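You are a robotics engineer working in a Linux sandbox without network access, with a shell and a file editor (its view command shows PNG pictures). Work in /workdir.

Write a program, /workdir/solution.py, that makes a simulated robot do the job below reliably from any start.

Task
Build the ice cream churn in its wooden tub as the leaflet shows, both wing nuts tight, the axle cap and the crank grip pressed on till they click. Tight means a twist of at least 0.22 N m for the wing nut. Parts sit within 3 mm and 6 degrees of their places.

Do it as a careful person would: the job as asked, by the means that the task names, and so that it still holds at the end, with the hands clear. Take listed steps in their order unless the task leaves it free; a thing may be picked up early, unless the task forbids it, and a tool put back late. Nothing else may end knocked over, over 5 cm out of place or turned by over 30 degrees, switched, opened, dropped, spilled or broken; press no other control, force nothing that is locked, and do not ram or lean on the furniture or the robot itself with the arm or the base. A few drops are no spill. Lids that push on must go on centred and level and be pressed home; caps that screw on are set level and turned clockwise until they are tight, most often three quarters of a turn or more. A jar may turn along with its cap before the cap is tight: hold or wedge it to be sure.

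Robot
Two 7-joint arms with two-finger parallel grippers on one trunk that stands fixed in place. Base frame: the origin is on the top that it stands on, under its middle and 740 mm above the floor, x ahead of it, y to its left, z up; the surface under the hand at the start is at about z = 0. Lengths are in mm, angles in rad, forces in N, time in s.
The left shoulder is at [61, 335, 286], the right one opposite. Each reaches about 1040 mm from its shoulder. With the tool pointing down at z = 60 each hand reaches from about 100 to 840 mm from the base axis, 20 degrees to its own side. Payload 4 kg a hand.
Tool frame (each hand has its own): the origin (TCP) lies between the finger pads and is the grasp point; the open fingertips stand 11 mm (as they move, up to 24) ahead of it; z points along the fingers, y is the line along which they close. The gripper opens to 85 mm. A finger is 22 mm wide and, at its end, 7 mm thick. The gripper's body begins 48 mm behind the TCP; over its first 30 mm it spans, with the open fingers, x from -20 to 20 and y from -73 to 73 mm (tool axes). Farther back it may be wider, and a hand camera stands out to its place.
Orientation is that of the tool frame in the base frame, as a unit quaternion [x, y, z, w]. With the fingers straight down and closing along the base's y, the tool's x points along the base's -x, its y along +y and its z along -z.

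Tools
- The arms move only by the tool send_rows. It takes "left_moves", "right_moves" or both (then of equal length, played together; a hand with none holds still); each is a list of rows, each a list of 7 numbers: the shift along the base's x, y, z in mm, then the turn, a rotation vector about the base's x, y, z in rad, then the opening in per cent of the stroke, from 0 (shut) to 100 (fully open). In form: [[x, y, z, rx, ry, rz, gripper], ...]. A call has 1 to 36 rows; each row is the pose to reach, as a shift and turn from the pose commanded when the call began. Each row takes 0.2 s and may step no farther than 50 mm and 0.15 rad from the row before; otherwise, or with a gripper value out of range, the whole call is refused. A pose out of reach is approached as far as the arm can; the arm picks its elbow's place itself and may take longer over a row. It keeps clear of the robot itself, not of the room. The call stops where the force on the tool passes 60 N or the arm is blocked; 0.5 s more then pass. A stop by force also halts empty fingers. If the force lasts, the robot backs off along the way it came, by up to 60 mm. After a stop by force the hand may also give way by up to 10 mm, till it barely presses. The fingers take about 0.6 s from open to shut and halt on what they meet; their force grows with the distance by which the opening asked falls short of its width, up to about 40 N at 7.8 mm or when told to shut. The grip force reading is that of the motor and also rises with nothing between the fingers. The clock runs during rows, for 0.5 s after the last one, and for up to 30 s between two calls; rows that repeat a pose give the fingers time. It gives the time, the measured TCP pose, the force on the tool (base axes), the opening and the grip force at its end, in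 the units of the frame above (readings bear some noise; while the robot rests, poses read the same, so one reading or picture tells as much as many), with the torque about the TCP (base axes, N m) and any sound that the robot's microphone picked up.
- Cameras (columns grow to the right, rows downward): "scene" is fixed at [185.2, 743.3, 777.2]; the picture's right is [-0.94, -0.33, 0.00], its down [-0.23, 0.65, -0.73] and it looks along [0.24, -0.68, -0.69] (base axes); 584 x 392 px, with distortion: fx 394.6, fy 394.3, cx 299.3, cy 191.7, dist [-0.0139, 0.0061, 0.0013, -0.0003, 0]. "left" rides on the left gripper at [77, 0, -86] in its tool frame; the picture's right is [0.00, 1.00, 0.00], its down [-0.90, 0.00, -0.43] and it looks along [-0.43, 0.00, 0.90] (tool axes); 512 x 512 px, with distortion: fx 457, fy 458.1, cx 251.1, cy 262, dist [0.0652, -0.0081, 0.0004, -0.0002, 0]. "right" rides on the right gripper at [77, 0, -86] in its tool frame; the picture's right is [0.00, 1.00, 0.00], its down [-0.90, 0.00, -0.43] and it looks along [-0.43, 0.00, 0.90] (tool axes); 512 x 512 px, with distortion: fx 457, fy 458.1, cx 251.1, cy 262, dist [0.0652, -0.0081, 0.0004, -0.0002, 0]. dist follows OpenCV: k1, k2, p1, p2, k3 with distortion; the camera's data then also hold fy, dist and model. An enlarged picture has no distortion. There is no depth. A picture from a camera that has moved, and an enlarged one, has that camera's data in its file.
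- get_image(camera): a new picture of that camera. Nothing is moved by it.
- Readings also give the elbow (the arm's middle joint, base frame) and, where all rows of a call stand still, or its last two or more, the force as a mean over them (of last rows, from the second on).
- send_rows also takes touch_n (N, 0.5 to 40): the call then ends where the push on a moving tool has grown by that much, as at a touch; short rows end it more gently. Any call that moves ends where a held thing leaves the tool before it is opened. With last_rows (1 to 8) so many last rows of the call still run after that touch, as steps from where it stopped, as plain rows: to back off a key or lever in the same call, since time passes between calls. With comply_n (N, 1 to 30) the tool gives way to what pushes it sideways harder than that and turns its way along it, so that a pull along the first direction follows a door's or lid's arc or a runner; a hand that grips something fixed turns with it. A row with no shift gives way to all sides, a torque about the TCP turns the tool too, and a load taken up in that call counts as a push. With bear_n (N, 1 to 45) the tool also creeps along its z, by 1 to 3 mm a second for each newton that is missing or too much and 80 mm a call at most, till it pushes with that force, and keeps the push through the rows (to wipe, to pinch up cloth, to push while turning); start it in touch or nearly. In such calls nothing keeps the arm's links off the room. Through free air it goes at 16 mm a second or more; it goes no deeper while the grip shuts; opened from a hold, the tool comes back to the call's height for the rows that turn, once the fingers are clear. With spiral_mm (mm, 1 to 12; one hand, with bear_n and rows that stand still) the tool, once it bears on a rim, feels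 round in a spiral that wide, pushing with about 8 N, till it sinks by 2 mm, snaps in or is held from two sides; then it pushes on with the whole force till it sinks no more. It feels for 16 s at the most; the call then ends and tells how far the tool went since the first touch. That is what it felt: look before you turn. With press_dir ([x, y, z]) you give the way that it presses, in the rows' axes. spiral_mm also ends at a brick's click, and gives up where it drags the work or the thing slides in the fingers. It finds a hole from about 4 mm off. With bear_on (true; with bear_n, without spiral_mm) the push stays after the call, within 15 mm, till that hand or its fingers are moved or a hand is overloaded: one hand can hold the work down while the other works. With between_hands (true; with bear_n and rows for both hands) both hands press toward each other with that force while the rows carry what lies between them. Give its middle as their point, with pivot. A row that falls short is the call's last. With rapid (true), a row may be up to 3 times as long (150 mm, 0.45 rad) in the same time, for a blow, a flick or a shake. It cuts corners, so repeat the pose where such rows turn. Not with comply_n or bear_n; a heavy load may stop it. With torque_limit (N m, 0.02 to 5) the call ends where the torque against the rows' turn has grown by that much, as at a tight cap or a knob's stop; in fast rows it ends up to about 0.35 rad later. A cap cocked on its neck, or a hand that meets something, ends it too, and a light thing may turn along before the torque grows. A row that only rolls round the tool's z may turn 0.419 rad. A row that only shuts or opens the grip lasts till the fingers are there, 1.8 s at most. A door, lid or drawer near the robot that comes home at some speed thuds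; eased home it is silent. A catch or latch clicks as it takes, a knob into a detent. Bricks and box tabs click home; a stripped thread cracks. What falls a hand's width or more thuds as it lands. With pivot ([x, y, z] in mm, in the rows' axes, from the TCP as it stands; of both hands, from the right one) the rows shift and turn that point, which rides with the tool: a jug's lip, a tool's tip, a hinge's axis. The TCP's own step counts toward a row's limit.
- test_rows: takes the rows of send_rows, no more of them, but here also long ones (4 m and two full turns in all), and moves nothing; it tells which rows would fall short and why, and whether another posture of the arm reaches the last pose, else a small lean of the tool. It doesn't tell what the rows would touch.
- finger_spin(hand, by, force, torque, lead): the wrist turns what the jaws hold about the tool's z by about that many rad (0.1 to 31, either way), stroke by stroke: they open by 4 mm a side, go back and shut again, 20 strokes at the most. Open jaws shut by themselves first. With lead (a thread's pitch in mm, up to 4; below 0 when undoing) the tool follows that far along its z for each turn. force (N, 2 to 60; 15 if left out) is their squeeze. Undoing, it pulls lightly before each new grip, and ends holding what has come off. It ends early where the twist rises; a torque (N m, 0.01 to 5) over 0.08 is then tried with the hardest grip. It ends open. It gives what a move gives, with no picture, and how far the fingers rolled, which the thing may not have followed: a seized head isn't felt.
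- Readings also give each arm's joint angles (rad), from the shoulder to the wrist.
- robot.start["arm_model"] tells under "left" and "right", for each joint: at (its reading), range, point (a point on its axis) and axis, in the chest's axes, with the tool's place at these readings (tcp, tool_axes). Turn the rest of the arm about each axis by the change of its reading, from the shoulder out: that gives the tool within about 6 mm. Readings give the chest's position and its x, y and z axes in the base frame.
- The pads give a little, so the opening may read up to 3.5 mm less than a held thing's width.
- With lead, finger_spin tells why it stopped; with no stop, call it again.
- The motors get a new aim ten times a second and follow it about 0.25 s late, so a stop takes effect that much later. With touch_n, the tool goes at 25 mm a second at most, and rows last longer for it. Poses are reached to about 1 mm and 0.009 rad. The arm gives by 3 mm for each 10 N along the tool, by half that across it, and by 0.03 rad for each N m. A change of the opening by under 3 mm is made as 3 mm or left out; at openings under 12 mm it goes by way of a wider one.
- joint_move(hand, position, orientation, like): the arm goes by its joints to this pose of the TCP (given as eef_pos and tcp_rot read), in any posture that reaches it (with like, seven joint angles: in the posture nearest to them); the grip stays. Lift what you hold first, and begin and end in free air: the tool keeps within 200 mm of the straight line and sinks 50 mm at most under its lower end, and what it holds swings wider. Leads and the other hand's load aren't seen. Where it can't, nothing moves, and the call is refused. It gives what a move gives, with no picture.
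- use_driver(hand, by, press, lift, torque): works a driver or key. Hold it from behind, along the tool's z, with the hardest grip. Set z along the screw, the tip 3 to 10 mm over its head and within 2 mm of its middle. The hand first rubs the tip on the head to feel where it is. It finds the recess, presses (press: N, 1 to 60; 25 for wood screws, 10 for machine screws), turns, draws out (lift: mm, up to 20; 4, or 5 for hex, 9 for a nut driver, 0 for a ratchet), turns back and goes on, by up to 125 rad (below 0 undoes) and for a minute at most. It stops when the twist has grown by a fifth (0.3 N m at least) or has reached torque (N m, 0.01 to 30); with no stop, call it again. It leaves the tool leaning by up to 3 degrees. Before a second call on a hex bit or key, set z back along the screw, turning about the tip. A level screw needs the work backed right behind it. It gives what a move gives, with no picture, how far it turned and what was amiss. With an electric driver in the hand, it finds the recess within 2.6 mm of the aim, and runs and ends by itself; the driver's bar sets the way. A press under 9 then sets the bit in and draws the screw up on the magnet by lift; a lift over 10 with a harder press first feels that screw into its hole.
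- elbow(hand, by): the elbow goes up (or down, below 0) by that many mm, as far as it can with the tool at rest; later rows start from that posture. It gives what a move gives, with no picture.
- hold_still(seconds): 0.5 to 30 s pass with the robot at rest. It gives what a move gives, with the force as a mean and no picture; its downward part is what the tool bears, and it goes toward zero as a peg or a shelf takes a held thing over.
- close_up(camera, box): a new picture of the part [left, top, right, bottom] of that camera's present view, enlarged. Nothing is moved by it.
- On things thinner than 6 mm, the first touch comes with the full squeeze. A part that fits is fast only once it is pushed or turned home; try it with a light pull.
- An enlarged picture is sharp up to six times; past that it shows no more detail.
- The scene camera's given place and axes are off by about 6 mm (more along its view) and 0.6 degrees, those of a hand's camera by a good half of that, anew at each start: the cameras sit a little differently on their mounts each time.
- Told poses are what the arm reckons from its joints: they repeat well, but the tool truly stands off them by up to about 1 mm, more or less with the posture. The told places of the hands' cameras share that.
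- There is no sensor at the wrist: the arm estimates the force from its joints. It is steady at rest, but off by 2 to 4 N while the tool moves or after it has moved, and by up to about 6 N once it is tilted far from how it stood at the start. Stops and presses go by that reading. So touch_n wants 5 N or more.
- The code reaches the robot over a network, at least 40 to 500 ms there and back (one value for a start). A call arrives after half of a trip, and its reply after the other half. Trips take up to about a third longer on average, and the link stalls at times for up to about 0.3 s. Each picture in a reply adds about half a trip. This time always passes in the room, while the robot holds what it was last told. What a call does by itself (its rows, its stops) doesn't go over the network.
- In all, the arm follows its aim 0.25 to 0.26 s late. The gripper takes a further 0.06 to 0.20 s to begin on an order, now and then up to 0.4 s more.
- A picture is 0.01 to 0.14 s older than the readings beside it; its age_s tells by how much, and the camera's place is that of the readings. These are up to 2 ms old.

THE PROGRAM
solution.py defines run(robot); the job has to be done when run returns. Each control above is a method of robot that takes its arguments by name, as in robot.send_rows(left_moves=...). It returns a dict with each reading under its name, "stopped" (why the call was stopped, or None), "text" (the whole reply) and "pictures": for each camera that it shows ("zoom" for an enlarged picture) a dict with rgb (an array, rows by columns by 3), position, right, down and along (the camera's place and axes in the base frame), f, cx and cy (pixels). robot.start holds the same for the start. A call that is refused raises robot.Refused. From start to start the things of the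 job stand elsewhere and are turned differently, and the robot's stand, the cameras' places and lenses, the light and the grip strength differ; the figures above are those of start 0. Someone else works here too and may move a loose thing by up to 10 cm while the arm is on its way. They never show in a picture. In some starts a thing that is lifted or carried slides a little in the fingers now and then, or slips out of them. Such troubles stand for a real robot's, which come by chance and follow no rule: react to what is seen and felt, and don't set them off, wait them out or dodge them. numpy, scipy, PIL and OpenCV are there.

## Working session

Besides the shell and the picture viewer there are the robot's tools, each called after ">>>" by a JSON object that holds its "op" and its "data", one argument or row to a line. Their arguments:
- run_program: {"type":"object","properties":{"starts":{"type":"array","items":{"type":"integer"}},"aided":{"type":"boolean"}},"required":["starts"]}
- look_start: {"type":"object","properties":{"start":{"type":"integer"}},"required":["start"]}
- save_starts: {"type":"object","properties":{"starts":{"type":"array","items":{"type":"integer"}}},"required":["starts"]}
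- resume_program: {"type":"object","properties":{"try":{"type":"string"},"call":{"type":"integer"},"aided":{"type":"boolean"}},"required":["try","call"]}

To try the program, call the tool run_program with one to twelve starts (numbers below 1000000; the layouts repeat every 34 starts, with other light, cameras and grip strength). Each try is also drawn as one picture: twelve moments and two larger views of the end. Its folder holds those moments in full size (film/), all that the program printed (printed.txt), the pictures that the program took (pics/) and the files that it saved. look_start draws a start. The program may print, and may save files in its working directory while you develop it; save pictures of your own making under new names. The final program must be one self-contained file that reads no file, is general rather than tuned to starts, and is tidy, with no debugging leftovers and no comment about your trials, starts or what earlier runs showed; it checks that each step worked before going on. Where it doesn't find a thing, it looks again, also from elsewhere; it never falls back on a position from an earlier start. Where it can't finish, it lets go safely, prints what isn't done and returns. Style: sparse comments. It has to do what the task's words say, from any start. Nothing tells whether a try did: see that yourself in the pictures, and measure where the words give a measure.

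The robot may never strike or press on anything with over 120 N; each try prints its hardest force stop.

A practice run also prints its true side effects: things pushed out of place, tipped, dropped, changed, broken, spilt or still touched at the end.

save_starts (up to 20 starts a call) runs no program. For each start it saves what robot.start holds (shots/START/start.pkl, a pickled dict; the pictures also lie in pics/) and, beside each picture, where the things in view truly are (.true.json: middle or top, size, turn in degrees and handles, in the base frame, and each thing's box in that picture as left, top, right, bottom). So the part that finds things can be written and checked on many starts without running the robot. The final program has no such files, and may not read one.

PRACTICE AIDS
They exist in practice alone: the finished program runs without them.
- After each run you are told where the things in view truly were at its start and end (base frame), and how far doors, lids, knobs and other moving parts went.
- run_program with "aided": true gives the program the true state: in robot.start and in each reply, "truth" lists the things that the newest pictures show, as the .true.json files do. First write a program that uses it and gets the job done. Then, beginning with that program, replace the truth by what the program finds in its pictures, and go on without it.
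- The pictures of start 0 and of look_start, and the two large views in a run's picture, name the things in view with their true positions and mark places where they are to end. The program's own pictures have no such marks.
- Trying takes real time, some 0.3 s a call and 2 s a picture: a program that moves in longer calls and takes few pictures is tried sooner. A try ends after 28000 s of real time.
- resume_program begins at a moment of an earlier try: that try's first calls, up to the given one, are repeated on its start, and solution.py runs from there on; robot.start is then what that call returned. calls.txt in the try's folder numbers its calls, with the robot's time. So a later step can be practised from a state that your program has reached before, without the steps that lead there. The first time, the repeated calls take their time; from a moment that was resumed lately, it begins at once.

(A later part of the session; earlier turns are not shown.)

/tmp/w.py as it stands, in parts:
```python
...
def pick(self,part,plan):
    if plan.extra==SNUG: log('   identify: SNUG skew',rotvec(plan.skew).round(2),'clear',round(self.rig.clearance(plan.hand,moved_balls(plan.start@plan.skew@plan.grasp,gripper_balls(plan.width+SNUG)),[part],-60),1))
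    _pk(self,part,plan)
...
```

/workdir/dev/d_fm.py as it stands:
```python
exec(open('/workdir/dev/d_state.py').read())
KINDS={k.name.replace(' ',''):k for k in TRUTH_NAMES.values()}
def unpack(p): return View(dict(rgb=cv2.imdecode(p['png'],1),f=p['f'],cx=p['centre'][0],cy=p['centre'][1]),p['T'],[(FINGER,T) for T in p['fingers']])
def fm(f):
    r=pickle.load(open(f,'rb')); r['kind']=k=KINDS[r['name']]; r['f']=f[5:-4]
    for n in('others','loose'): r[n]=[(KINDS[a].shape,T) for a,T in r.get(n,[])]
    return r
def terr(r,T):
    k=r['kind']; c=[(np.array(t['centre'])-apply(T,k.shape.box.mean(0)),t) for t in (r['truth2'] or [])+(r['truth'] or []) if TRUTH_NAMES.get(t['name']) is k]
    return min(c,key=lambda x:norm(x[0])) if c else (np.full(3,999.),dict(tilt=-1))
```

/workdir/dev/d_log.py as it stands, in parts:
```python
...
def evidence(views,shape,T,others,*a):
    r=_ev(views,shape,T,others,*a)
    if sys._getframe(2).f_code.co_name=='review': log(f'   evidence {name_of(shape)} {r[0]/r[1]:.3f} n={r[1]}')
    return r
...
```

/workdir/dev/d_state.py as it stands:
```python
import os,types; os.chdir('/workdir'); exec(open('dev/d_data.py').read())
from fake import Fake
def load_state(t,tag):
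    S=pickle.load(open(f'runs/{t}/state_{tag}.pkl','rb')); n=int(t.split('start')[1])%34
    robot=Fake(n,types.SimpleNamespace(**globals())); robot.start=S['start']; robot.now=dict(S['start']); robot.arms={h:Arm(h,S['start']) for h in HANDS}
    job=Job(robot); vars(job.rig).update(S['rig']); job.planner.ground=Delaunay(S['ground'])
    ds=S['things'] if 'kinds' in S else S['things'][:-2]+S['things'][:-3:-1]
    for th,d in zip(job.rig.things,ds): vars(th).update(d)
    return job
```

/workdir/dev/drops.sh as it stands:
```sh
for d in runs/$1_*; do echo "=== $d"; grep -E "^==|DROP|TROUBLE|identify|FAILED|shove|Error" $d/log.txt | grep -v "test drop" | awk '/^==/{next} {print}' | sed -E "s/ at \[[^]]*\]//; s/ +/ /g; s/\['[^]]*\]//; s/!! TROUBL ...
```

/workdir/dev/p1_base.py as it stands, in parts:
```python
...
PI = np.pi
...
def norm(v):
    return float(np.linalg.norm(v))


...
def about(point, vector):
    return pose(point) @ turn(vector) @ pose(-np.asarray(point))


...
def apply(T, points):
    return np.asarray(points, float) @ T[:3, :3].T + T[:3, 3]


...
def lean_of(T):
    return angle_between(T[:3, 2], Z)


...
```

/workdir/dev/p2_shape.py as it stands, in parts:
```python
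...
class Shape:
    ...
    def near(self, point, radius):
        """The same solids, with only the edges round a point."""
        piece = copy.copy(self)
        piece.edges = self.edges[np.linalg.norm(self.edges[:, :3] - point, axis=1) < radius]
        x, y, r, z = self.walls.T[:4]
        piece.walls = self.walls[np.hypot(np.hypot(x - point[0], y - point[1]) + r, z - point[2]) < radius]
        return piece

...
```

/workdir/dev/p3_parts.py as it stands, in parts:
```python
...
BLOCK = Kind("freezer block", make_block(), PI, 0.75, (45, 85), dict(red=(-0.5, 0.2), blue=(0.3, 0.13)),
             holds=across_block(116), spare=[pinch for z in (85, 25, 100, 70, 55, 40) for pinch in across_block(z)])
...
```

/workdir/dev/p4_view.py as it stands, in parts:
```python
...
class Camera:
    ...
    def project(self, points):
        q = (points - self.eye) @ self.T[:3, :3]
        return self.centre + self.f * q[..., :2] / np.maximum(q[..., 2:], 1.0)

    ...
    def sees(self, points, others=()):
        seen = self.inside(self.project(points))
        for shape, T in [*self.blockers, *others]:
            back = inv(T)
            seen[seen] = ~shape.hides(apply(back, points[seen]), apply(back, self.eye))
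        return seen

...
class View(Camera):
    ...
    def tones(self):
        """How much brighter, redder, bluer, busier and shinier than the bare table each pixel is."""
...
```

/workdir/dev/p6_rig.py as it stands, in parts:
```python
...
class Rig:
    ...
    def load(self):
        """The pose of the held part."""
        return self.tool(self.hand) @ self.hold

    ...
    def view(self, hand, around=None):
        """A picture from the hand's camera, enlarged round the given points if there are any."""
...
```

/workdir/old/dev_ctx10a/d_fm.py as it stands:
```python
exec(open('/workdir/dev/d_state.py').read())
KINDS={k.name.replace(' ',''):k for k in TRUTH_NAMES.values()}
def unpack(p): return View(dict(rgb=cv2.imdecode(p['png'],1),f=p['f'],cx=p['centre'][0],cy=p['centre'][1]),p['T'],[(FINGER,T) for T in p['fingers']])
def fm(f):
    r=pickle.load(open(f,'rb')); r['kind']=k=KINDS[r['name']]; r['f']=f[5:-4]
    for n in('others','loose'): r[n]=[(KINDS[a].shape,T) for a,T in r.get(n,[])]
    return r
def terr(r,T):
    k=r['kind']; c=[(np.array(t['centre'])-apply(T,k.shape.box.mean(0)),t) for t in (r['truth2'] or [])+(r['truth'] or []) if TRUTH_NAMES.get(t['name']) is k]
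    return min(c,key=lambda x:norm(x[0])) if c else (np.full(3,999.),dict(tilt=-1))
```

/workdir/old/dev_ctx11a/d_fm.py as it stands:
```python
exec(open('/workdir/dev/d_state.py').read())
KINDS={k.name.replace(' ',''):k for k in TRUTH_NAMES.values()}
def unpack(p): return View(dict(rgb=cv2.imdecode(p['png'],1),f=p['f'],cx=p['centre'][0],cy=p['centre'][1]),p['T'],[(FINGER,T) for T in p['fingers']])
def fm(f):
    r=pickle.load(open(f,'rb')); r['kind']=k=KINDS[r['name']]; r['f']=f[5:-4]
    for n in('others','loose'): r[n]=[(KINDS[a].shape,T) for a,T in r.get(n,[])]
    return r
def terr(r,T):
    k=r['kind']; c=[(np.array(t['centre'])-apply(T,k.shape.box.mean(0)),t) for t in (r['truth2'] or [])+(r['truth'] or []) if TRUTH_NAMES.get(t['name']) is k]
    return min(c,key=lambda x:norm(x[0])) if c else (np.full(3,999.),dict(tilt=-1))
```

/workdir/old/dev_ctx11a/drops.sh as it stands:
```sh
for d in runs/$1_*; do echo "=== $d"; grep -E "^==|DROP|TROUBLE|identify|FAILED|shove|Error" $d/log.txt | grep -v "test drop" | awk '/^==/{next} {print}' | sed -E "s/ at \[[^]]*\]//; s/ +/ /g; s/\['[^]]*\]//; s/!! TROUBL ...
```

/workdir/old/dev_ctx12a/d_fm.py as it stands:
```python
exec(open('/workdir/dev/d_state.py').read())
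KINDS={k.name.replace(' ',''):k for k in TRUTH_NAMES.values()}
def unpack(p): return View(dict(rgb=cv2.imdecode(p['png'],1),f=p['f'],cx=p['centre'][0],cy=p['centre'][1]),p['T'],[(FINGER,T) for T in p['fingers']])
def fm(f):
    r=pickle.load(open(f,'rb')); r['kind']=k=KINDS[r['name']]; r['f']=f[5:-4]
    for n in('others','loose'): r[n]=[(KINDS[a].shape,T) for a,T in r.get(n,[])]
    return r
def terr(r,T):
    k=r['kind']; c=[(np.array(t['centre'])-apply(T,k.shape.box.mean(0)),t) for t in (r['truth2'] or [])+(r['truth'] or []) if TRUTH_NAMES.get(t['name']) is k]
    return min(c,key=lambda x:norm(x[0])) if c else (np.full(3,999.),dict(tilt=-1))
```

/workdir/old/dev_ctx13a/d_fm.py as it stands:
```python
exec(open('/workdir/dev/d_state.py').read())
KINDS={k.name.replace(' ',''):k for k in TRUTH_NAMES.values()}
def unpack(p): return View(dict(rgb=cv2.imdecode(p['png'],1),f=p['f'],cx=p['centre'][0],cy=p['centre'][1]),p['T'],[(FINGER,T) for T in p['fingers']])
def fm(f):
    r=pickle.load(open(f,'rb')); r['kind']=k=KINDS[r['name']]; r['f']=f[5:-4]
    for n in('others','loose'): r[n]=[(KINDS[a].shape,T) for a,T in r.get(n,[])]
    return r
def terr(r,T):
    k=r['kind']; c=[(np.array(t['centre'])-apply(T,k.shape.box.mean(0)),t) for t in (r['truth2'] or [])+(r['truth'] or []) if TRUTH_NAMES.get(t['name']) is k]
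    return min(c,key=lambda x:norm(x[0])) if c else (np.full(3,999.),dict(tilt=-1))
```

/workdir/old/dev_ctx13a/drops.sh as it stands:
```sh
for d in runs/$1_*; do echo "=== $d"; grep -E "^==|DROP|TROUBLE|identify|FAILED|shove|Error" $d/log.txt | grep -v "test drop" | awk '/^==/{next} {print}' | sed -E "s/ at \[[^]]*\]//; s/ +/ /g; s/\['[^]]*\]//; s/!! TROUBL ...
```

```bash
cd /workdir; bash dev/drops.sh 044 190
```

```text
=== runs/044_start0
 DROP freezer block tub [ -5. 25. 159. 5. 6. -3.]
 [37] identify/search_churn freezer block ok=True seed=[327. 6. 60.] rank=16.9 rel=0.99 lean=42 true-est=[ 1.1 0.2 -0.9] yaw=-90.0 tilt=42 17s
 [43] identify/examine freezer block ok=True seed=[ 544. -262. 65.] rank=18.4 rel=0.96 lean=0 true-est=[-0.3 0.2 0.5] yaw=0.0 tilt=0 16s
 DROP freezer block tub [ 1. -48. 134. 5. -8. 158.]
 [55] identify/search_churn freezer block ok=True seed=[327. -3. 60.] rank=17.6 rel=1.02 lean=40 true-est=[0.3 1.5 0.6] yaw=90.0 tilt=41 19s
 Missed the fingers missed the freezer block 
 [59] identify/search_churn freezer block ok=True seed=[327. -3. 60.] rank=15.7 rel=0.90 lean=139 true-est=[-3.7 1.5 5.7] yaw=90.0 tilt=41 21s
 [66] identify/examine freezer block ok=True seed=[518. 90. 11.] rank=19.9 rel=1.10 lean=90 true-est=[-1.4 2. -0. ] yaw=-150.0 tilt=90 17s
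 [72] identify/examine freezer block ok=True seed=[514. 95. 65.] rank=14.6 rel=1.07 lean=0 true-est=[-0.4 0.7 0.5] yaw=-120.0 tilt=0 18s
=== runs/044_start17
 DROP freezer block tub [ 39. 21. 168. -0. 1. -11.]
 [56] identify/search_churn freezer block ok=True seed=[565. -83. 60.] rank=16.7 rel=0.94 lean=60 true-est=[ 0.4 1.5 -2. ] yaw=144.0 tilt=60 17s
 Stuck the freezer block can't be taken from where it is 
 [58] identify/search_churn freezer block ok=True seed=[565. -83. 60.] rank=16.8 rel=0.86 lean=118 true-est=[-5.2 -2.2 2.5] yaw=144.0 tilt=60 20s
 Stuck the freezer block can't be taken from where it is 
 [60] identify/search_churn freezer block ok=True seed=[565. -83. 60.] rank=16.2 rel=0.82 lean=120 true-est=[-6. -2.6 2.2] yaw=144.0 tilt=60 20s
 Stuck the freezer block can't be taken from where it is 
FAILED freezer block
 DROP freezer block tub [ -26. -55. 162. -2. -2. -172.]
 [65] identify/search_churn freezer block ok=True seed=[565. -59. 68.] rank=18.3 rel=0.97 lean=93 true-est=[-1.1 0.7 -0.6] yaw=-99.0 tilt=93 18s
 Stuck the freezer block can't be taken from where it is 
 [67] identify/search_churn freezer block ok=True seed=[565. -59. 68.] rank=19.0 rel=1.01 lean=93 true-est=[-0.9 0.5 -0.5] yaw=-99.0 tilt=93 20s
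 Stuck the freezer block can't be taken from where it is 
 [69] identify/search_churn freezer block ok=True seed=[565. -59. 68.] rank=16.8 rel=0.98 lean=88 true-est=[ 6.3 -0.5 0.1] yaw=-99.0 tilt=93 21s
 Stuck the freezer block can't be taken from where it is 
FAILED freezer block
=== runs/044_start5
 DROP freezer block tub [ 37. 35. 122. -2. 7. -1.]
 [43] identify/search_churn freezer block ok=True seed=[564. -5. 60.] rank=18.5 rel=1.07 lean=82 true-est=[-1.2 0.6 -2.8] yaw=-83.0 tilt=83 17s
 Stuck the freezer block can't be taken from where it is 
 [45] identify/search_churn freezer block ok=True seed=[564. -5. 60.] rank=17.6 rel=1.01 lean=98 true-est=[ 6.2 1.9 -1.4] yaw=-83.0 tilt=83 19s
 Stuck the freezer block can't be taken from where it is 
 [47] identify/search_churn freezer block ok=True seed=[564. -5. 60.] rank=18.8 rel=1.08 lean=82 true-est=[-1.3 0.6 -2.7] yaw=-83.0 tilt=83 19s
 Stuck the freezer block can't be taken from where it is 
FAILED freezer block
 DROP freezer block tub [ -1. -16. 124. -7. 2. 20.]
 [52] identify/search_churn freezer block ok=True seed=[540. -5. 68.] rank=12.2 rel=0.76 lean=55 true-est=[ 2.3 -11.2 4.6] yaw=14.0 tilt=58 18s
 identify: SNUG skew [-0. -0.14 -0.19] clear 0.9
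 Trouble there is no place for the freezer block 
 [62] identify/examine freezer block ok=True seed=[372. 183. 65.] rank=16.1 rel=1.12 lean=0 true-est=[-0.7 -0.3 0.5] yaw=90.0 tilt=0 18s
=== runs/044_start6
 DROP freezer block tub [ -8. 22. 120. 0. 4. -28.]
 [46] identify/search_churn freezer block ok=True seed=[ 331. -257. 84.] rank=19.0 rel=1.07 lean=29 true-est=[0.6 0. 0.2] yaw=136.0 tilt=29 18s
 identify: SNUG skew [-0. 0.1 0.1] clear 6.8
 [52] identify/examine freezer block ok=True seed=[383. -12. 65.] rank=15.4 rel=1.12 lean=0 true-est=[-0.5 0.2 0.5] yaw=178.0 tilt=0 17s
 DROP freezer block tub [ 24. -42. 121. -4. 9. 159.]
 [64] identify/search_churn freezer block ok=True seed=[ 332. -202. 60.] rank=17.6 rel=1.01 lean=107 true-est=[-5.4 3. 0. ] yaw=-120.0 tilt=73 20s
 identify: SNUG skew [0. 0.11 0.04] clear 1.0
 [71] identify/examine freezer block ok=True seed=[377. -17. 11.] rank=19.3 rel=1.07 lean=90 true-est=[-6.2 -3.7 0. ] yaw=-60.0 tilt=90 17s
 Trouble something is under the freezer block 
 Trouble something is under the freezer block 
 Trouble something is under the freezer block 
 Trouble something is under the freezer block 
 Trouble the freezer block does not sit right 
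 Lost the freezer block left the fingers 
 [94] identify/search_churn freezer block ok=True seed=[ 300. -265. 108.] rank=10.7 rel=0.81 lean=0 true-est=[-0.1 0.3 -6.6] yaw=136.0 tilt=180 20s
FAILED freezer block
```

```bash
cd /workdir; python3 - <<'E'
import cv2,numpy as np
ims=[cv2.imread(f)[:512] for f in ['runs/044_start17/fm056.jpg','runs/044_start5/fm043.jpg','runs/044_start5/fm052.jpg','runs/044_start6/fm064.jpg','runs/044_start6/fm071.jpg']]
cv2.imwrite('/tmp/m.png',cv2.resize(np.vstack(ims),None,fx=.62,fy=.62,interpolation=cv2.INTER_AREA))
E
grep -n "def fit_anyhow" -B42 -A32 dev/p4_view.py
```

```text
332-    votes = gaussian_filter(np.maximum(votes, 0) ** 2, size / 20, mode="constant")
333-    least = 0.25 * votes.max()
334-    for _ in range(3):
335-        if votes.max() > least:
336-            yield (best := grid.reshape(-1, 3)[votes.argmax()])
337-            votes[np.linalg.norm((grid - best)[..., :2], axis=3) < size + 20] = 0
338-
339-
340-def sightings(view, kind, centre):
341-    """Poses near a point, turned in any way, that match the edges of one picture; the best come first."""
342-    shape, sight, found = kind.shape, unit(centre - view.eye), []
343-    step = shape.extent / 14
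344-    span = np.arange(-8, 9) * step * view.scale(centre) * (1 + 6 / shape.extent)
345-    shifts = np.array([p for p in itertools.product(span, span) if norm(p) <= span[-1]])
346-    facings = [f for f in directions(300) if heading(f) % (2 * PI) < kind.period]
347-    for facing in facings or [turn(Y * a)[:3, 2] for a in np.linspace(0.01, 3.13, 24)]:
348-        T = pose(centre) @ turn(swing(facing, sight)) @ pose(-shape.middle)
349-        rows = view.edges_of(shape, T, alone=True)
350-        few, best = rows[::len(rows) // 100 + 1], (0.0, None, None)
351-        for P in (about(centre, sight * roll) @ T for roll in np.arange(0, 2 * PI, 0.12) if len(rows)):
352-            uv, normal = view.trace(few, P)
353-            scores = view.agreement(uv + shifts[:, None], normal, 0.6 * (span[1] - span[0])).mean(1) * len(rows) ** 0.5
354-            best = max(best, (scores.max(), P, shifts[scores.argmax()]), key=lambda f: f[0])
355-        if best[0] > 0:
356-            found.append((best[0], pose(view.T[:3, :2] @ best[2] / view.scale(centre)) @ best[1]))
357-    return [T for _, T in sorted(found, key=lambda f: -f[0])]
358-
359-
360-def evidence(views, shape, T, others, slack=0.3):
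361-    """The sum of the agreement of a shape's edges with several pictures, and the count of those edges."""
362-    traces = [(view, *view.trace(rows, T)) for view in views if len(rows := view.edges_of(shape, T, others))]
363-    agrees = [view.agreement(uv[None], normal, slack * view.scale(T[:3, 3]))[0] for view, uv, normal in traces]
364-    return sum(a.sum() for a in agrees), sum(map(len, agrees))
365-
366-
367-def is_supported(shape, T, others):
368-    """Whether a shape rests on the table or on one of these things."""
369-    points = apply(T, shape.skin[::len(shape.skin) // 500 + 1])
370-    gaps = (thing.tree.query(apply(inv(at), points), distance_upper_bound=7)[0].min() for thing, at in others)
371-    return shape.bottom(T) > -4 and (shape.bottom(T) < 4 or any(gap < 7 for gap in gaps))
372-
373-
374:def fit_anyhow(views, kind, centre, guesses, others):
375-    """Poses of a part that may lie in any way near a point, each with its rank and its score."""
376-    shape = kind.shape
377-
378-    def rank(T, slack=0.3):
379-        total, count = evidence(views, shape, T, others, slack)
380-        return total / (count + 20) ** 0.5
381-
382-    def fitted(T):
383-        for reach in (2 + shape.extent / 15, 2.0):
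384-            T = refine(views, shape, T, (20, 20, 20, 0.3, 0.3, 0.3), reach, others, pose(apply(T, shape.middle)))
385-        return T
386-
387-    poses = sorted(guesses, key=lambda T: -rank(T, 1.5))[:4]
388-    for view in views:
389-        for T in sightings(view, kind, centre)[:6]:
390-            slides = np.outer(np.linspace(-1, 1, 21), unit(apply(T, shape.middle) - view.eye)) * (20 + shape.extent / 4)
391-            edges = [(v, rows) for v in views if len(rows := v.edges_of(shape, T, most=150, alone=True))]
392-            scores = sum(v.agreement(v.project(apply(T, rows[:, :3]) + slides[:, None]), v.trace(rows, T)[1],
393-                                     shape.extent / 20 * v.scale(centre)).mean(1) for v, rows in edges)
394-            poses.append(pose(slides[np.argmax(scores)]) @ T)
395-    poses = list(map(fitted, poses))
396-    poses += [fitted(max(poses, key=rank) @ guise) for guise in kind.guises]
397-    lying = [refine(views, shape, shape.settled(T), ON_TABLE, 3.0, others) for T in poses if abs(shape.bottom(T)) < 8]
398-    trusts = [(1.0 if is_supported(shape, T, others) else 0.6, T) for T in poses] + [(1.1, T) for T in lying]
399-    scores = [evidence(views, shape, T, others) for _, T in trusts]
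400-    return [(trust * total / (count + 20) ** 0.5, min(trust, 1) * total / (count + 20), T)
401-            for (trust, T), (total, count) in zip(trusts, scores)]
402-
403-
404-EDGE_TRUST = 300.0
405-ON_TABLE = (20, 20, 0, 0, 0, 1)
406-IN_HAND = np.array([0.3, 0.3, 1.0, 0.01, 0.02, 0.03])
```

View /tmp/m.png

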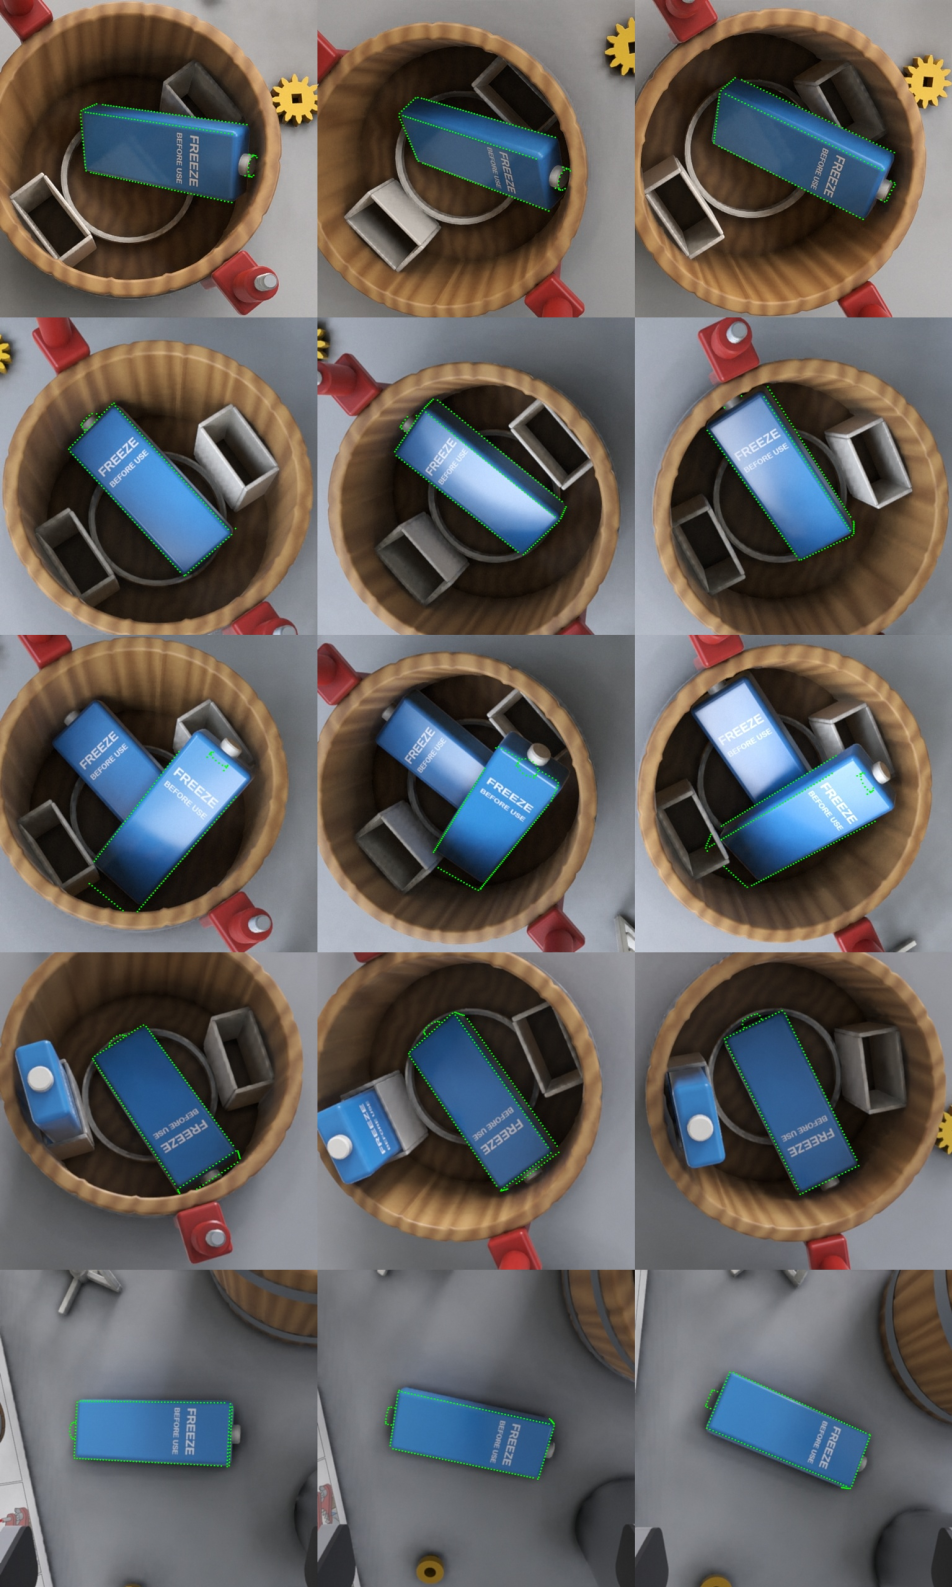

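```bash
cd /workdir; sed -n 1,150p dev/p4_view.py
```

```text
# ---------------------------------------------------------------- pictures

class Camera:
    """What a pinhole camera at pose T can see past the things that block it."""

    def __init__(self, T, f, centre, size, blockers):
        self.T, self.f, self.centre, self.size, self.blockers = T, f, np.array(centre), np.array(size), blockers

    @property
    def eye(self):
        return self.T[:3, 3]

    def depth(self, points):
        return (points - self.eye) @ self.T[:3, 2]

    def project(self, points):
        q = (points - self.eye) @ self.T[:3, :3]
        return self.centre + self.f * q[..., :2] / np.maximum(q[..., 2:], 1.0)

    def inside(self, uv, margin=6):
        return ((uv > margin) & (uv < self.size - 1 - margin)).all(-1)

    def on_plane(self, uv, z):
        uv = np.asarray(uv, float)
        ray = np.concatenate([(uv - self.centre) / self.f, np.ones_like(uv[..., :1])], -1) @ self.T[:3, :3].T
        return self.eye + ray * ((z - self.eye[2]) / np.minimum(ray[..., 2:], -0.02))

    def scale(self, point):
        """Pixels per mm at a point."""
        return self.f / max(self.depth(point), 1.0)

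    def sees(self, points, others=()):
        seen = self.inside(self.project(points))
        for shape, T in [*self.blockers, *others]:
            back = inv(T)
            seen[seen] = ~shape.hides(apply(back, points[seen]), apply(back, self.eye))
        return seen

    def edges_of(self, shape, T, others=(), most=1000, alone=False):
        """The edge samples of a shape at pose T that should be in sight, or would be if it were alone."""
        rows = shape.samples(apply(inv(T), self.eye))
        rows = rows[::len(rows) // most + 1]
        p = apply(T, rows[:, :3])
        across = np.linalg.norm(np.cross(rows[:, 3:6] @ T[:3, :3].T, unit(p - self.eye)), axis=1)
        seen = ~shape.hides(rows[:, :3], apply(inv(T), self.eye)) if alone else self.sees(p, [(shape, T), *others])
        return rows[seen & (across > 0.3)]

    def trace(self, rows, T):
        """Pixels of edge samples, and the normals of the edges there."""
        p = apply(T, rows[:, :3])
        uv = self.project(p)
        t = unit(self.project(p + 0.1 * rows[:, 3:6] @ T[:3, :3].T) - uv)
        return uv, np.c_[t[:, 1], -t[:, 0]]


class View(Camera):
    """A picture without distortion, and the camera that took it."""

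    def __init__(self, picture, T, blockers):
        self.rgb = picture["rgb"]
        super().__init__(T, picture["f"], (picture["cx"], picture["cy"]), self.rgb.shape[1::-1], blockers)
        if "dist" in picture:
            lens, plain = (np.array([[self.f, 0, self.centre[0]], [0, fy, self.centre[1]], [0, 0, 1]])
                           for fy in (picture["fy"], self.f))
            dist = np.array(picture["dist"], float)
            maps = cv2.initUndistortRectifyMap(lens, dist, None, plain, self.rgb.shape[1::-1], cv2.CV_32FC1)
            self.rgb = cv2.remap(self.rgb, *maps, cv2.INTER_CUBIC, borderMode=cv2.BORDER_REPLICATE)
        self.log = cv2.GaussianBlur(np.log(self.rgb.astype(np.float32) + 20), (0, 0), 0.8)
        gx, gy = (cv2.Sobel(self.log, cv2.CV_32F, *d, scale=1 / 8) for d in ((1, 0), (0, 1)))
        a, b, c = (gx * gx).sum(2), (gy * gy).sum(2), (gx * gy).sum(2)
        self.energy = a + b
        self.faint = float(np.clip(3 * np.sqrt(np.percentile(self.energy, 35)), 0.012, 0.04))
        self.fields = {0: np.dstack([a - b, 2 * c]) / (self.energy + self.faint ** 2)[..., None]}

    def tones(self):
        """How much brighter, redder, bluer, busier and shinier than the bare table each pixel is."""
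        r, g, b = self.log.transpose(2, 0, 1)
        tones = np.dstack([(r + g + b) / 3, r - g, b - g])
        small = cv2.resize(tones, (48, 48), interpolation=cv2.INTER_AREA)
        usual = np.median(small[:36].reshape(-1, 3), 0)
        table = np.clip(median_filter(small, (17, 17, 1)), usual - (0.35, 0.06, 0.06), usual + (0.35, 0.06, 0.06))
        bright, red, blue = np.float32(tones - cv2.resize(cv2.blur(table, (5, 5)), r.shape[::-1])).transpose(2, 0, 1)
        busy = cv2.GaussianBlur(self.energy / (self.energy + 0.04 ** 2), (0, 0), 1.5)
        bright = np.clip(bright, -0.95, 0.35)
        return dict(bright=bright, red=red, blue=blue, busy=busy, shiny=np.maximum(-bright, 2.4 * bright))

    def as_seen_by(self, other, image, z):
        """An image that goes with this picture, brought to another that was taken from about the same place."""
        pixels = np.dstack(np.meshgrid(*map(np.arange, other.size)))
        return self.pick(image, self.project(other.on_plane(pixels, z)))

    def changes(self, earlier):
        """How surely each pixel shows something else than in an earlier picture, from 0 to 1."""
        old, new, near = earlier.as_seen_by(self, earlier.log, 120), self.log, np.ones((3, 3))
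        old += np.median(new - old, (0, 1))
        beyond = [np.maximum(a - cv2.dilate(b, near), cv2.erode(b, near) - a) for a, b in ((old, new), (new, old))]
        size = (np.maximum(np.maximum(*beyond), 0) ** 2).sum(2)
        return size / (size + 0.15 ** 2)

    def heed(self, mask):
        """From now on, only edges within this mask count."""
        self.fields = {0: self.fields[0] * cv2.dilate(mask, np.ones((7, 7)))[..., None]}

    def pick(self, image, uv):
        uv = uv.astype(np.float32)
        return cv2.remap(image, uv[..., 0], uv[..., 1], cv2.INTER_LINEAR, borderMode=cv2.BORDER_REPLICATE)

    def find_edges(self, uv, normal, reach):
        """Offset to the clearest edge near each pixel along its normal, and that edge's strength."""
        s = np.arange(-np.ceil(reach) - 2, np.ceil(reach) + 2.1, 0.5)
        line = uv[:, None] + normal[:, None] * s[:, None]
        side = np.c_[-normal[:, 1], normal[:, 0]][:, None]
        colour = sum(self.pick(self.log, line + k * side) for k in (-1.5, 0, 1.5)) / 3
        slope = np.linalg.norm(colour[:, 4:] - colour[:, :-4], axis=2) / 2
        s = s[3:-3]
        before, here, after = slope[:, :-2], slope[:, 1:-1], slope[:, 2:]
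        merit = np.sqrt(here) * np.exp(-0.5 * (s / (0.7 * reach)) ** 2) * ((here >= before) & (here > after))
        k = merit.argmax(1)
        i = np.arange(len(k))
        bend = np.minimum(before[i, k] - 2 * here[i, k] + after[i, k], -1e-9)
        offset = s[k] + np.clip(0.25 * (before[i, k] - after[i, k]) / bend, -0.5, 0.5)
        return offset, here[i, k] * (merit[i, k] > 0)

    def measure(self, rows, T, reach):
        """For each edge sample: its place, the shift that moves it across its edge, its miss and its weight."""
        p = apply(T, rows[:, :3])
        uv, normal = self.trace(rows, T)
        scale = self.scale(p.mean(0))
        offset, strength = self.find_edges(uv, normal, max(reach * scale, 1.5))
        slope = np.stack([((self.project(p + 0.01 * e) - uv) * normal).sum(1) / 0.01 for e in np.eye(3)], 1)
        weight = strength ** 2 / (strength ** 2 + self.faint ** 2) * self.inside(uv)
        return p, slope / scale, offset / scale, weight

    def field(self, blur):
        """Edge direction at each pixel (as the doubled angle), faint edges counting less."""
        blur = max(0.5, round(2 * blur) / 2)
        if blur not in self.fields:
            self.fields[blur] = cv2.GaussianBlur(self.fields[0], (0, 0), blur)
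        return self.fields[blur]

    def agreement(self, uv, normal, blur):
        """How well the picture has an edge at each of these pixels with these normals, from -1 to 1."""
        return (self.pick(self.field(blur), uv) * doubled(normal)).sum(2)

    def score(self, shape, T, others=(), slack=0.15, strict=False):
        """How well a shape's edges show; if strict, its worst side or direction counts for half."""
        rows = self.edges_of(shape, T, others)
        if len(rows) < 12:
```

```bash
cd /workdir; cat > /tmp/a.py <<'E'
exec(open('/workdir/dev/d_fm.py').read())
import glob
FL=about(62*Z,X*PI)
band=np.mgrid[-18:19:2,-11.3:12:22.6,84:108:1.5].reshape(3,-1).T
def letters(views,T,others):
    v=np.concatenate([view.pick(view.tones['busy'],view.project(p[view.sees(p,[(BLOCK.shape,T),*others])])[None])[0] if view.sees(p,[(BLOCK.shape,T),*others]).any() else [] for view in views for p in [apply(T,band)]])
    return round(float(v.sum()/(len(v)+20)),2),len(v)
cap=BLOCK.shape.near(np.array([0,0,130.]),8.5)
for f in sorted(glob.glob('runs/*/fm*.pkl')):
    r=pickle.load(open(f,'rb'))
    if r['name']!='freezerblock' or 'close' not in r: continue
    r=fm(f); views=[unpack(p) for p in r['close']]; T=r['F']
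    d,t=terr(r,T); d2,_=terr(r,T@FL)
    if min(norm(d),norm(d2))>14: continue
    a,b=(T,T@FL) if norm(d)<norm(d2) else (T@FL,T)
    print(r['f'],'ok ' if a is T else 'FLIP',round(min(norm(d),norm(d2)),1),'tilt',t['tilt'],round(np.degrees(lean_of(a))),'letters',letters(views,a,r['others']),letters(views,b,r['others']),'cap',np.round(evidence(views,cap,a,r['others'],.6)),np.round(evidence(views,cap,b,r['others'],.6)))
E
python3 /tmp/a.py
```

```text
034_start27/fm044 FLIP 1.8 tilt 90 90 letters (0.41, 878) (0.03, 316) cap [16. 45.] [2. 6.]
034_start28/fm040 ok  1.2 tilt 0 1 letters (0.73, 608) (0.81, 304) cap [31. 36.] [0 0]
034_start28/fm053 ok  1.5 tilt 90 89 letters (0.47, 608) (0.06, 608) cap [ 9. 19.] [ 4. 25.]
034_start29/fm046 ok  1.4 tilt 0 1 letters (0.59, 912) (0.0, 0) cap [52. 56.] [0 0]
034_start29/fm060 ok  2.2 tilt 0 2 letters (0.81, 912) (0.38, 80) cap [48. 52.] [0 0]
034_start30/fm050 ok  3.9 tilt 40 40 letters (0.51, 912) (0.07, 912) cap [40. 56.] [2. 6.]
034_start30/fm067 ok  1.2 tilt 0 0 letters (0.68, 912) (0.64, 912) cap [42. 52.] [0 0]
035_start0/fm057 ok  1.8 tilt 90 90 letters (0.49, 912) (0.11, 912) cap [12. 30.] [ 2. 31.]
035_start0/fm072 ok  0.7 tilt 0 0 letters (0.64, 912) (0.37, 912) cap [55. 60.] [0 0]
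035_start0/fm086 ok  3.6 tilt 82 85 letters (0.42, 912) (0.11, 912) cap [1. 5.] [-0. 30.]
035_start0/fm089 ok  3.6 tilt 82 84 letters (0.42, 912) (0.11, 912) cap [0. 4.] [-1. 30.]
035_start0/fm092 FLIP 3.4 tilt 82 82 letters (0.51, 912) (0.12, 912) cap [-2. 26.] [-1. 30.]
035_start31/fm065 ok  3.0 tilt 85 85 letters (0.5, 912) (0.06, 912) cap [ 9. 33.] [-0. 32.]
035_start31/fm079 ok  1.0 tilt 0 0 letters (0.55, 912) (0.37, 912) cap [55. 60.] [0 0]
035_start31/fm118 ok  3.4 tilt 85 85 letters (0.33, 912) (0.06, 912) cap [19. 36.] [ 1. 25.]
035_start31/fm131 FLIP 3.8 tilt 0 0 letters (0.71, 608) (0.36, 608) cap [50. 60.] [0 0]
035_start31/fm142 FLIP 3.5 tilt 90 86 letters (0.6, 736) (0.38, 736) cap [10. 22.] [-0. 10.]
035_start31/fm157 ok  1.7 tilt 90 90 letters (0.48, 912) (0.07, 811) cap [20. 34.] [-3. 28.]
035_start31/fm182 ok  2.7 tilt 90 90 letters (0.44, 912) (0.04, 912) cap [17. 33.] [ 0. 32.]
035_start31/fm207 ok  2.3 tilt 90 90 letters (0.43, 912) (0.04, 912) cap [19. 32.] [-1. 32.]
035_start31/fm232 ok  2.1 tilt 90 90 letters (0.43, 912) (0.05, 912) cap [18. 32.] [ 2. 32.]
035_start31/fm258 ok  1.8 tilt 90 90 letters (0.45, 912) (0.04, 912) cap [20. 33.] [-1. 32.]
035_start31/fm283 ok  2.2 tilt 90 90 letters (0.44, 912) (0.04, 912) cap [19. 33.] [-1. 31.]
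035_start31/fm293 ok  0.9 tilt 0 0 letters (0.59, 912) (0.45, 912) cap [54. 60.] [0 0]
035_start33/fm061 ok  1.9 tilt 90 90 letters (0.41, 912) (0.02, 912) cap [17. 32.] [ 1. 32.]
035_start33/fm084 ok  0.9 tilt 90 90 letters (0.48, 912) (0.03, 912) cap [ 5. 28.] [ 4. 34.]
035_start33/fm098 ok  1.0 tilt 0 0 letters (0.59, 912) (0.38, 912) cap [55. 60.] [0 0]
035_start33/fm119 ok  2.3 tilt 83 82 letters (0.45, 912) (0.11, 912) cap [13. 25.] [-2. 33.]
035_start33/fm124 FLIP 1.6 tilt 83 80 letters (0.5, 912) (0.12, 912) cap [ 1. 33.] [-1. 33.]
035_start33/fm130 FLIP 2.7 tilt 83 85 letters (0.44, 912) (0.11, 912) cap [12. 23.] [-1. 32.]
036_start8/fm050 ok  0.7 tilt 0 0 letters (0.61, 912) (0.42, 912) cap [52. 60.] [0 0]
036_start8/fm054 ok  1.3 tilt 0 0 letters (0.59, 912) (0.38, 912) cap [50. 60.] [0 0]
036_start8/fm058 ok  0.8 tilt 0 0 letters (0.6, 912) (0.4, 912) cap [51. 60.] [0 0]
036_start8/fm062 ok  1.6 tilt 0 180 letters (0.37, 912) (0.46, 912) cap [0 0] [11. 60.]
036_start8/fm067 ok  1.3 tilt 0 0 letters (0.58, 912) (0.4, 912) cap [51. 60.] [0 0]
036_start8/fm071 ok  2.3 tilt 0 180 letters (0.39, 912) (0.46, 912) cap [0 0] [13. 60.]
036_start8/fm073 ok  2.4 tilt 0 180 letters (0.39, 912) (0.47, 912) cap [0 0] [13. 60.]
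036_start8/fm077 ok  1.9 tilt 0 180 letters (0.39, 912) (0.46, 912) cap [0 0] [10. 56.]
036_start8/fm080 ok  1.7 tilt 0 180 letters (0.39, 912) (0.46, 912) cap [0 0] [ 9. 56.]
036_start8/fm082 ok  1.2 tilt 0 0 letters (0.55, 912) (0.33, 912) cap [41. 60.] [0 0]
036_start8/fm084 ok  1.5 tilt 0 180 letters (0.29, 912) (0.45, 912) cap [0 0] [ 7. 60.]
036_start8/fm086 ok  1.3 tilt 0 0 letters (0.54, 912) (0.33, 912) cap [39. 60.] [0 0]
036_start8/fm090 ok  1.5 tilt 0 0 letters (0.61, 912) (0.38, 912) cap [51. 60.] [0 0]
036_start8/fm093 ok  1.7 tilt 0 0 letters (0.61, 912) (0.38, 912) cap [47. 56.] [0 0]
036_start8/fm095 ok  2.8 tilt 0 180 letters (0.2, 912) (0.29, 912) cap [0 0] [ 0. 60.]
036_start8/fm097 ok  1.6 tilt 0 180 letters (0.2, 912) (0.31, 912) cap [0 0] [-0. 60.]
036_start8/fm099 ok  1.1 tilt 0 180 letters (0.28, 912) (0.42, 912) cap [0 0] [ 1. 60.]
036_start8/fm102 ok  1.1 tilt 0 0 letters (0.6, 912) (0.39, 912) cap [49. 60.] [0 0]
036_start8/fm104 ok  2.1 tilt 0 180 letters (0.38, 912) (0.46, 912) cap [0 0] [13. 60.]
036_start8/fm108 ok  2.1 tilt 0 180 letters (0.4, 912) (0.48, 912) cap [0 0] [12. 56.]
036_start8/fm111 ok  1.2 tilt 0 0 letters (0.6, 912) (0.37, 912) cap [47. 56.] [0 0]
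036_start8/fm113 ok  1.0 tilt 0 0 letters (0.54, 912) (0.24, 912) cap [33. 60.] [0 0]
039_start8/fm051 ok  1.5 tilt 0 0 letters (0.59, 912) (0.37, 912) cap [49. 60.] [0 0]
039_start8/fm058 ok  0.8 tilt 0 0 letters (0.58, 912) (0.43, 912) cap [54. 60.] [0 0]
039_start8/fm064 ok  0.6 tilt 0 0 letters (0.56, 912) (0.42, 912) cap [54. 60.] [0 0]
040_start26/fm052 ok  1.5 tilt 90 89 letters (0.49, 912) (0.08, 912) cap [16. 33.] [ 1. 29.]
040_start26/fm058 ok  0.5 tilt 90 90 letters (0.48, 912) (0.08, 912) cap [ 7. 30.] [ 1. 31.]
040_start26/fm064 ok  0.9 tilt 0 0 letters (0.57, 912) (0.4, 912) cap [56. 60.] [0 0]
043_start13/fm048 FLIP 1.6 tilt 55 54 letters (0.52, 912) (0.08, 912) cap [18. 50.] [ 2. 16.]
043_start13/fm050 ok  2.5 tilt 55 55 letters (0.46, 912) (0.08, 912) cap [22. 50.] [ 2. 17.]
043_start13/fm052 ok  2.9 tilt 55 55 letters (0.46, 912) (0.08, 912) cap [22. 50.] [ 2. 16.]
043_start8/fm053 ok  0.8 tilt 0 0 letters (0.6, 912) (0.38, 912) cap [51. 60.] [0 0]
043_start8/fm057 ok  1.5 tilt 0 0 letters (0.6, 912) (0.39, 912) cap [53. 60.] [0 0]
043_start8/fm063 ok  0.6 tilt 0 0 letters (0.57, 912) (0.42, 912) cap [54. 60.] [0 0]
044_start0/fm037 ok  1.5 tilt 42 42 letters (0.55, 912) (0.18, 912) cap [41. 56.] [3. 8.]
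044_start0/fm043 ok  0.6 tilt 0 0 letters (0.67, 912) (0.26, 912) cap [49. 60.] [0 0]
044_start0/fm055 ok  1.7 tilt 41 40 letters (0.55, 912) (0.12, 912) cap [40. 56.] [3. 8.]
044_start0/fm059 FLIP 1.8 tilt 41 41 letters (0.51, 912) (0.12, 912) cap [21. 56.] [2. 8.]
044_start0/fm066 ok  2.4 tilt 90 90 letters (0.46, 912) (0.08, 912) cap [19. 33.] [-1. 32.]
044_start0/fm072 ok  1.0 tilt 0 0 letters (0.68, 912) (0.48, 912) cap [54. 60.] [0 0]
044_start17/fm056 ok  2.6 tilt 60 60 letters (0.45, 912) (0.1, 912) cap [13. 42.] [ 1. 17.]
044_start17/fm058 FLIP 1.5 tilt 60 62 letters (0.46, 912) (0.11, 912) cap [13. 41.] [ 2. 17.]
044_start17/fm060 FLIP 1.7 tilt 60 60 letters (0.51, 912) (0.11, 912) cap [18. 43.] [ 2. 17.]
044_start17/fm065 ok  1.4 tilt 93 93 letters (0.5, 912) (0.1, 912) cap [17. 30.] [-4. 32.]
044_start17/fm067 ok  1.1 tilt 93 93 letters (0.51, 912) (0.1, 912) cap [18. 30.] [-3. 32.]
044_start17/fm069 FLIP 1.0 tilt 93 92 letters (0.52, 912) (0.09, 912) cap [13. 32.] [-2. 33.]
044_start5/fm043 ok  3.1 tilt 83 82 letters (0.42, 912) (0.14, 912) cap [ 8. 20.] [ 1. 31.]
044_start5/fm045 FLIP 2.6 tilt 83 82 letters (0.44, 912) (0.14, 912) cap [ 8. 27.] [ 2. 31.]
044_start5/fm047 ok  3.0 tilt 83 82 letters (0.42, 912) (0.14, 912) cap [ 8. 20.] [ 0. 31.]
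044_start5/fm052 ok  12.3 tilt 58 55 letters (0.28, 912) (0.44, 912) cap [-2. 51.] [-1. 14.]
044_start5/fm062 ok  0.9 tilt 0 0 letters (0.56, 912) (0.35, 912) cap [56. 60.] [0 0]
044_start6/fm046 ok  0.6 tilt 29 29 letters (0.56, 912) (0.14, 912) cap [49. 60.] [2. 4.]
044_start6/fm052 ok  0.8 tilt 0 0 letters (0.62, 912) (0.48, 912) cap [54. 60.] [0 0]
044_start6/fm064 FLIP 2.1 tilt 73 73 letters (0.46, 912) (0.05, 912) cap [16. 30.] [ 7. 28.]
044_start6/fm071 FLIP 0.3 tilt 90 90 letters (0.49, 912) (0.02, 912) cap [ 4. 31.] [ 5. 32.]
044_start6/fm094 FLIP 0.5 tilt 180 180 letters (0.0, 0) (0.37, 912) cap [0 0] [ 7. 56.]
```

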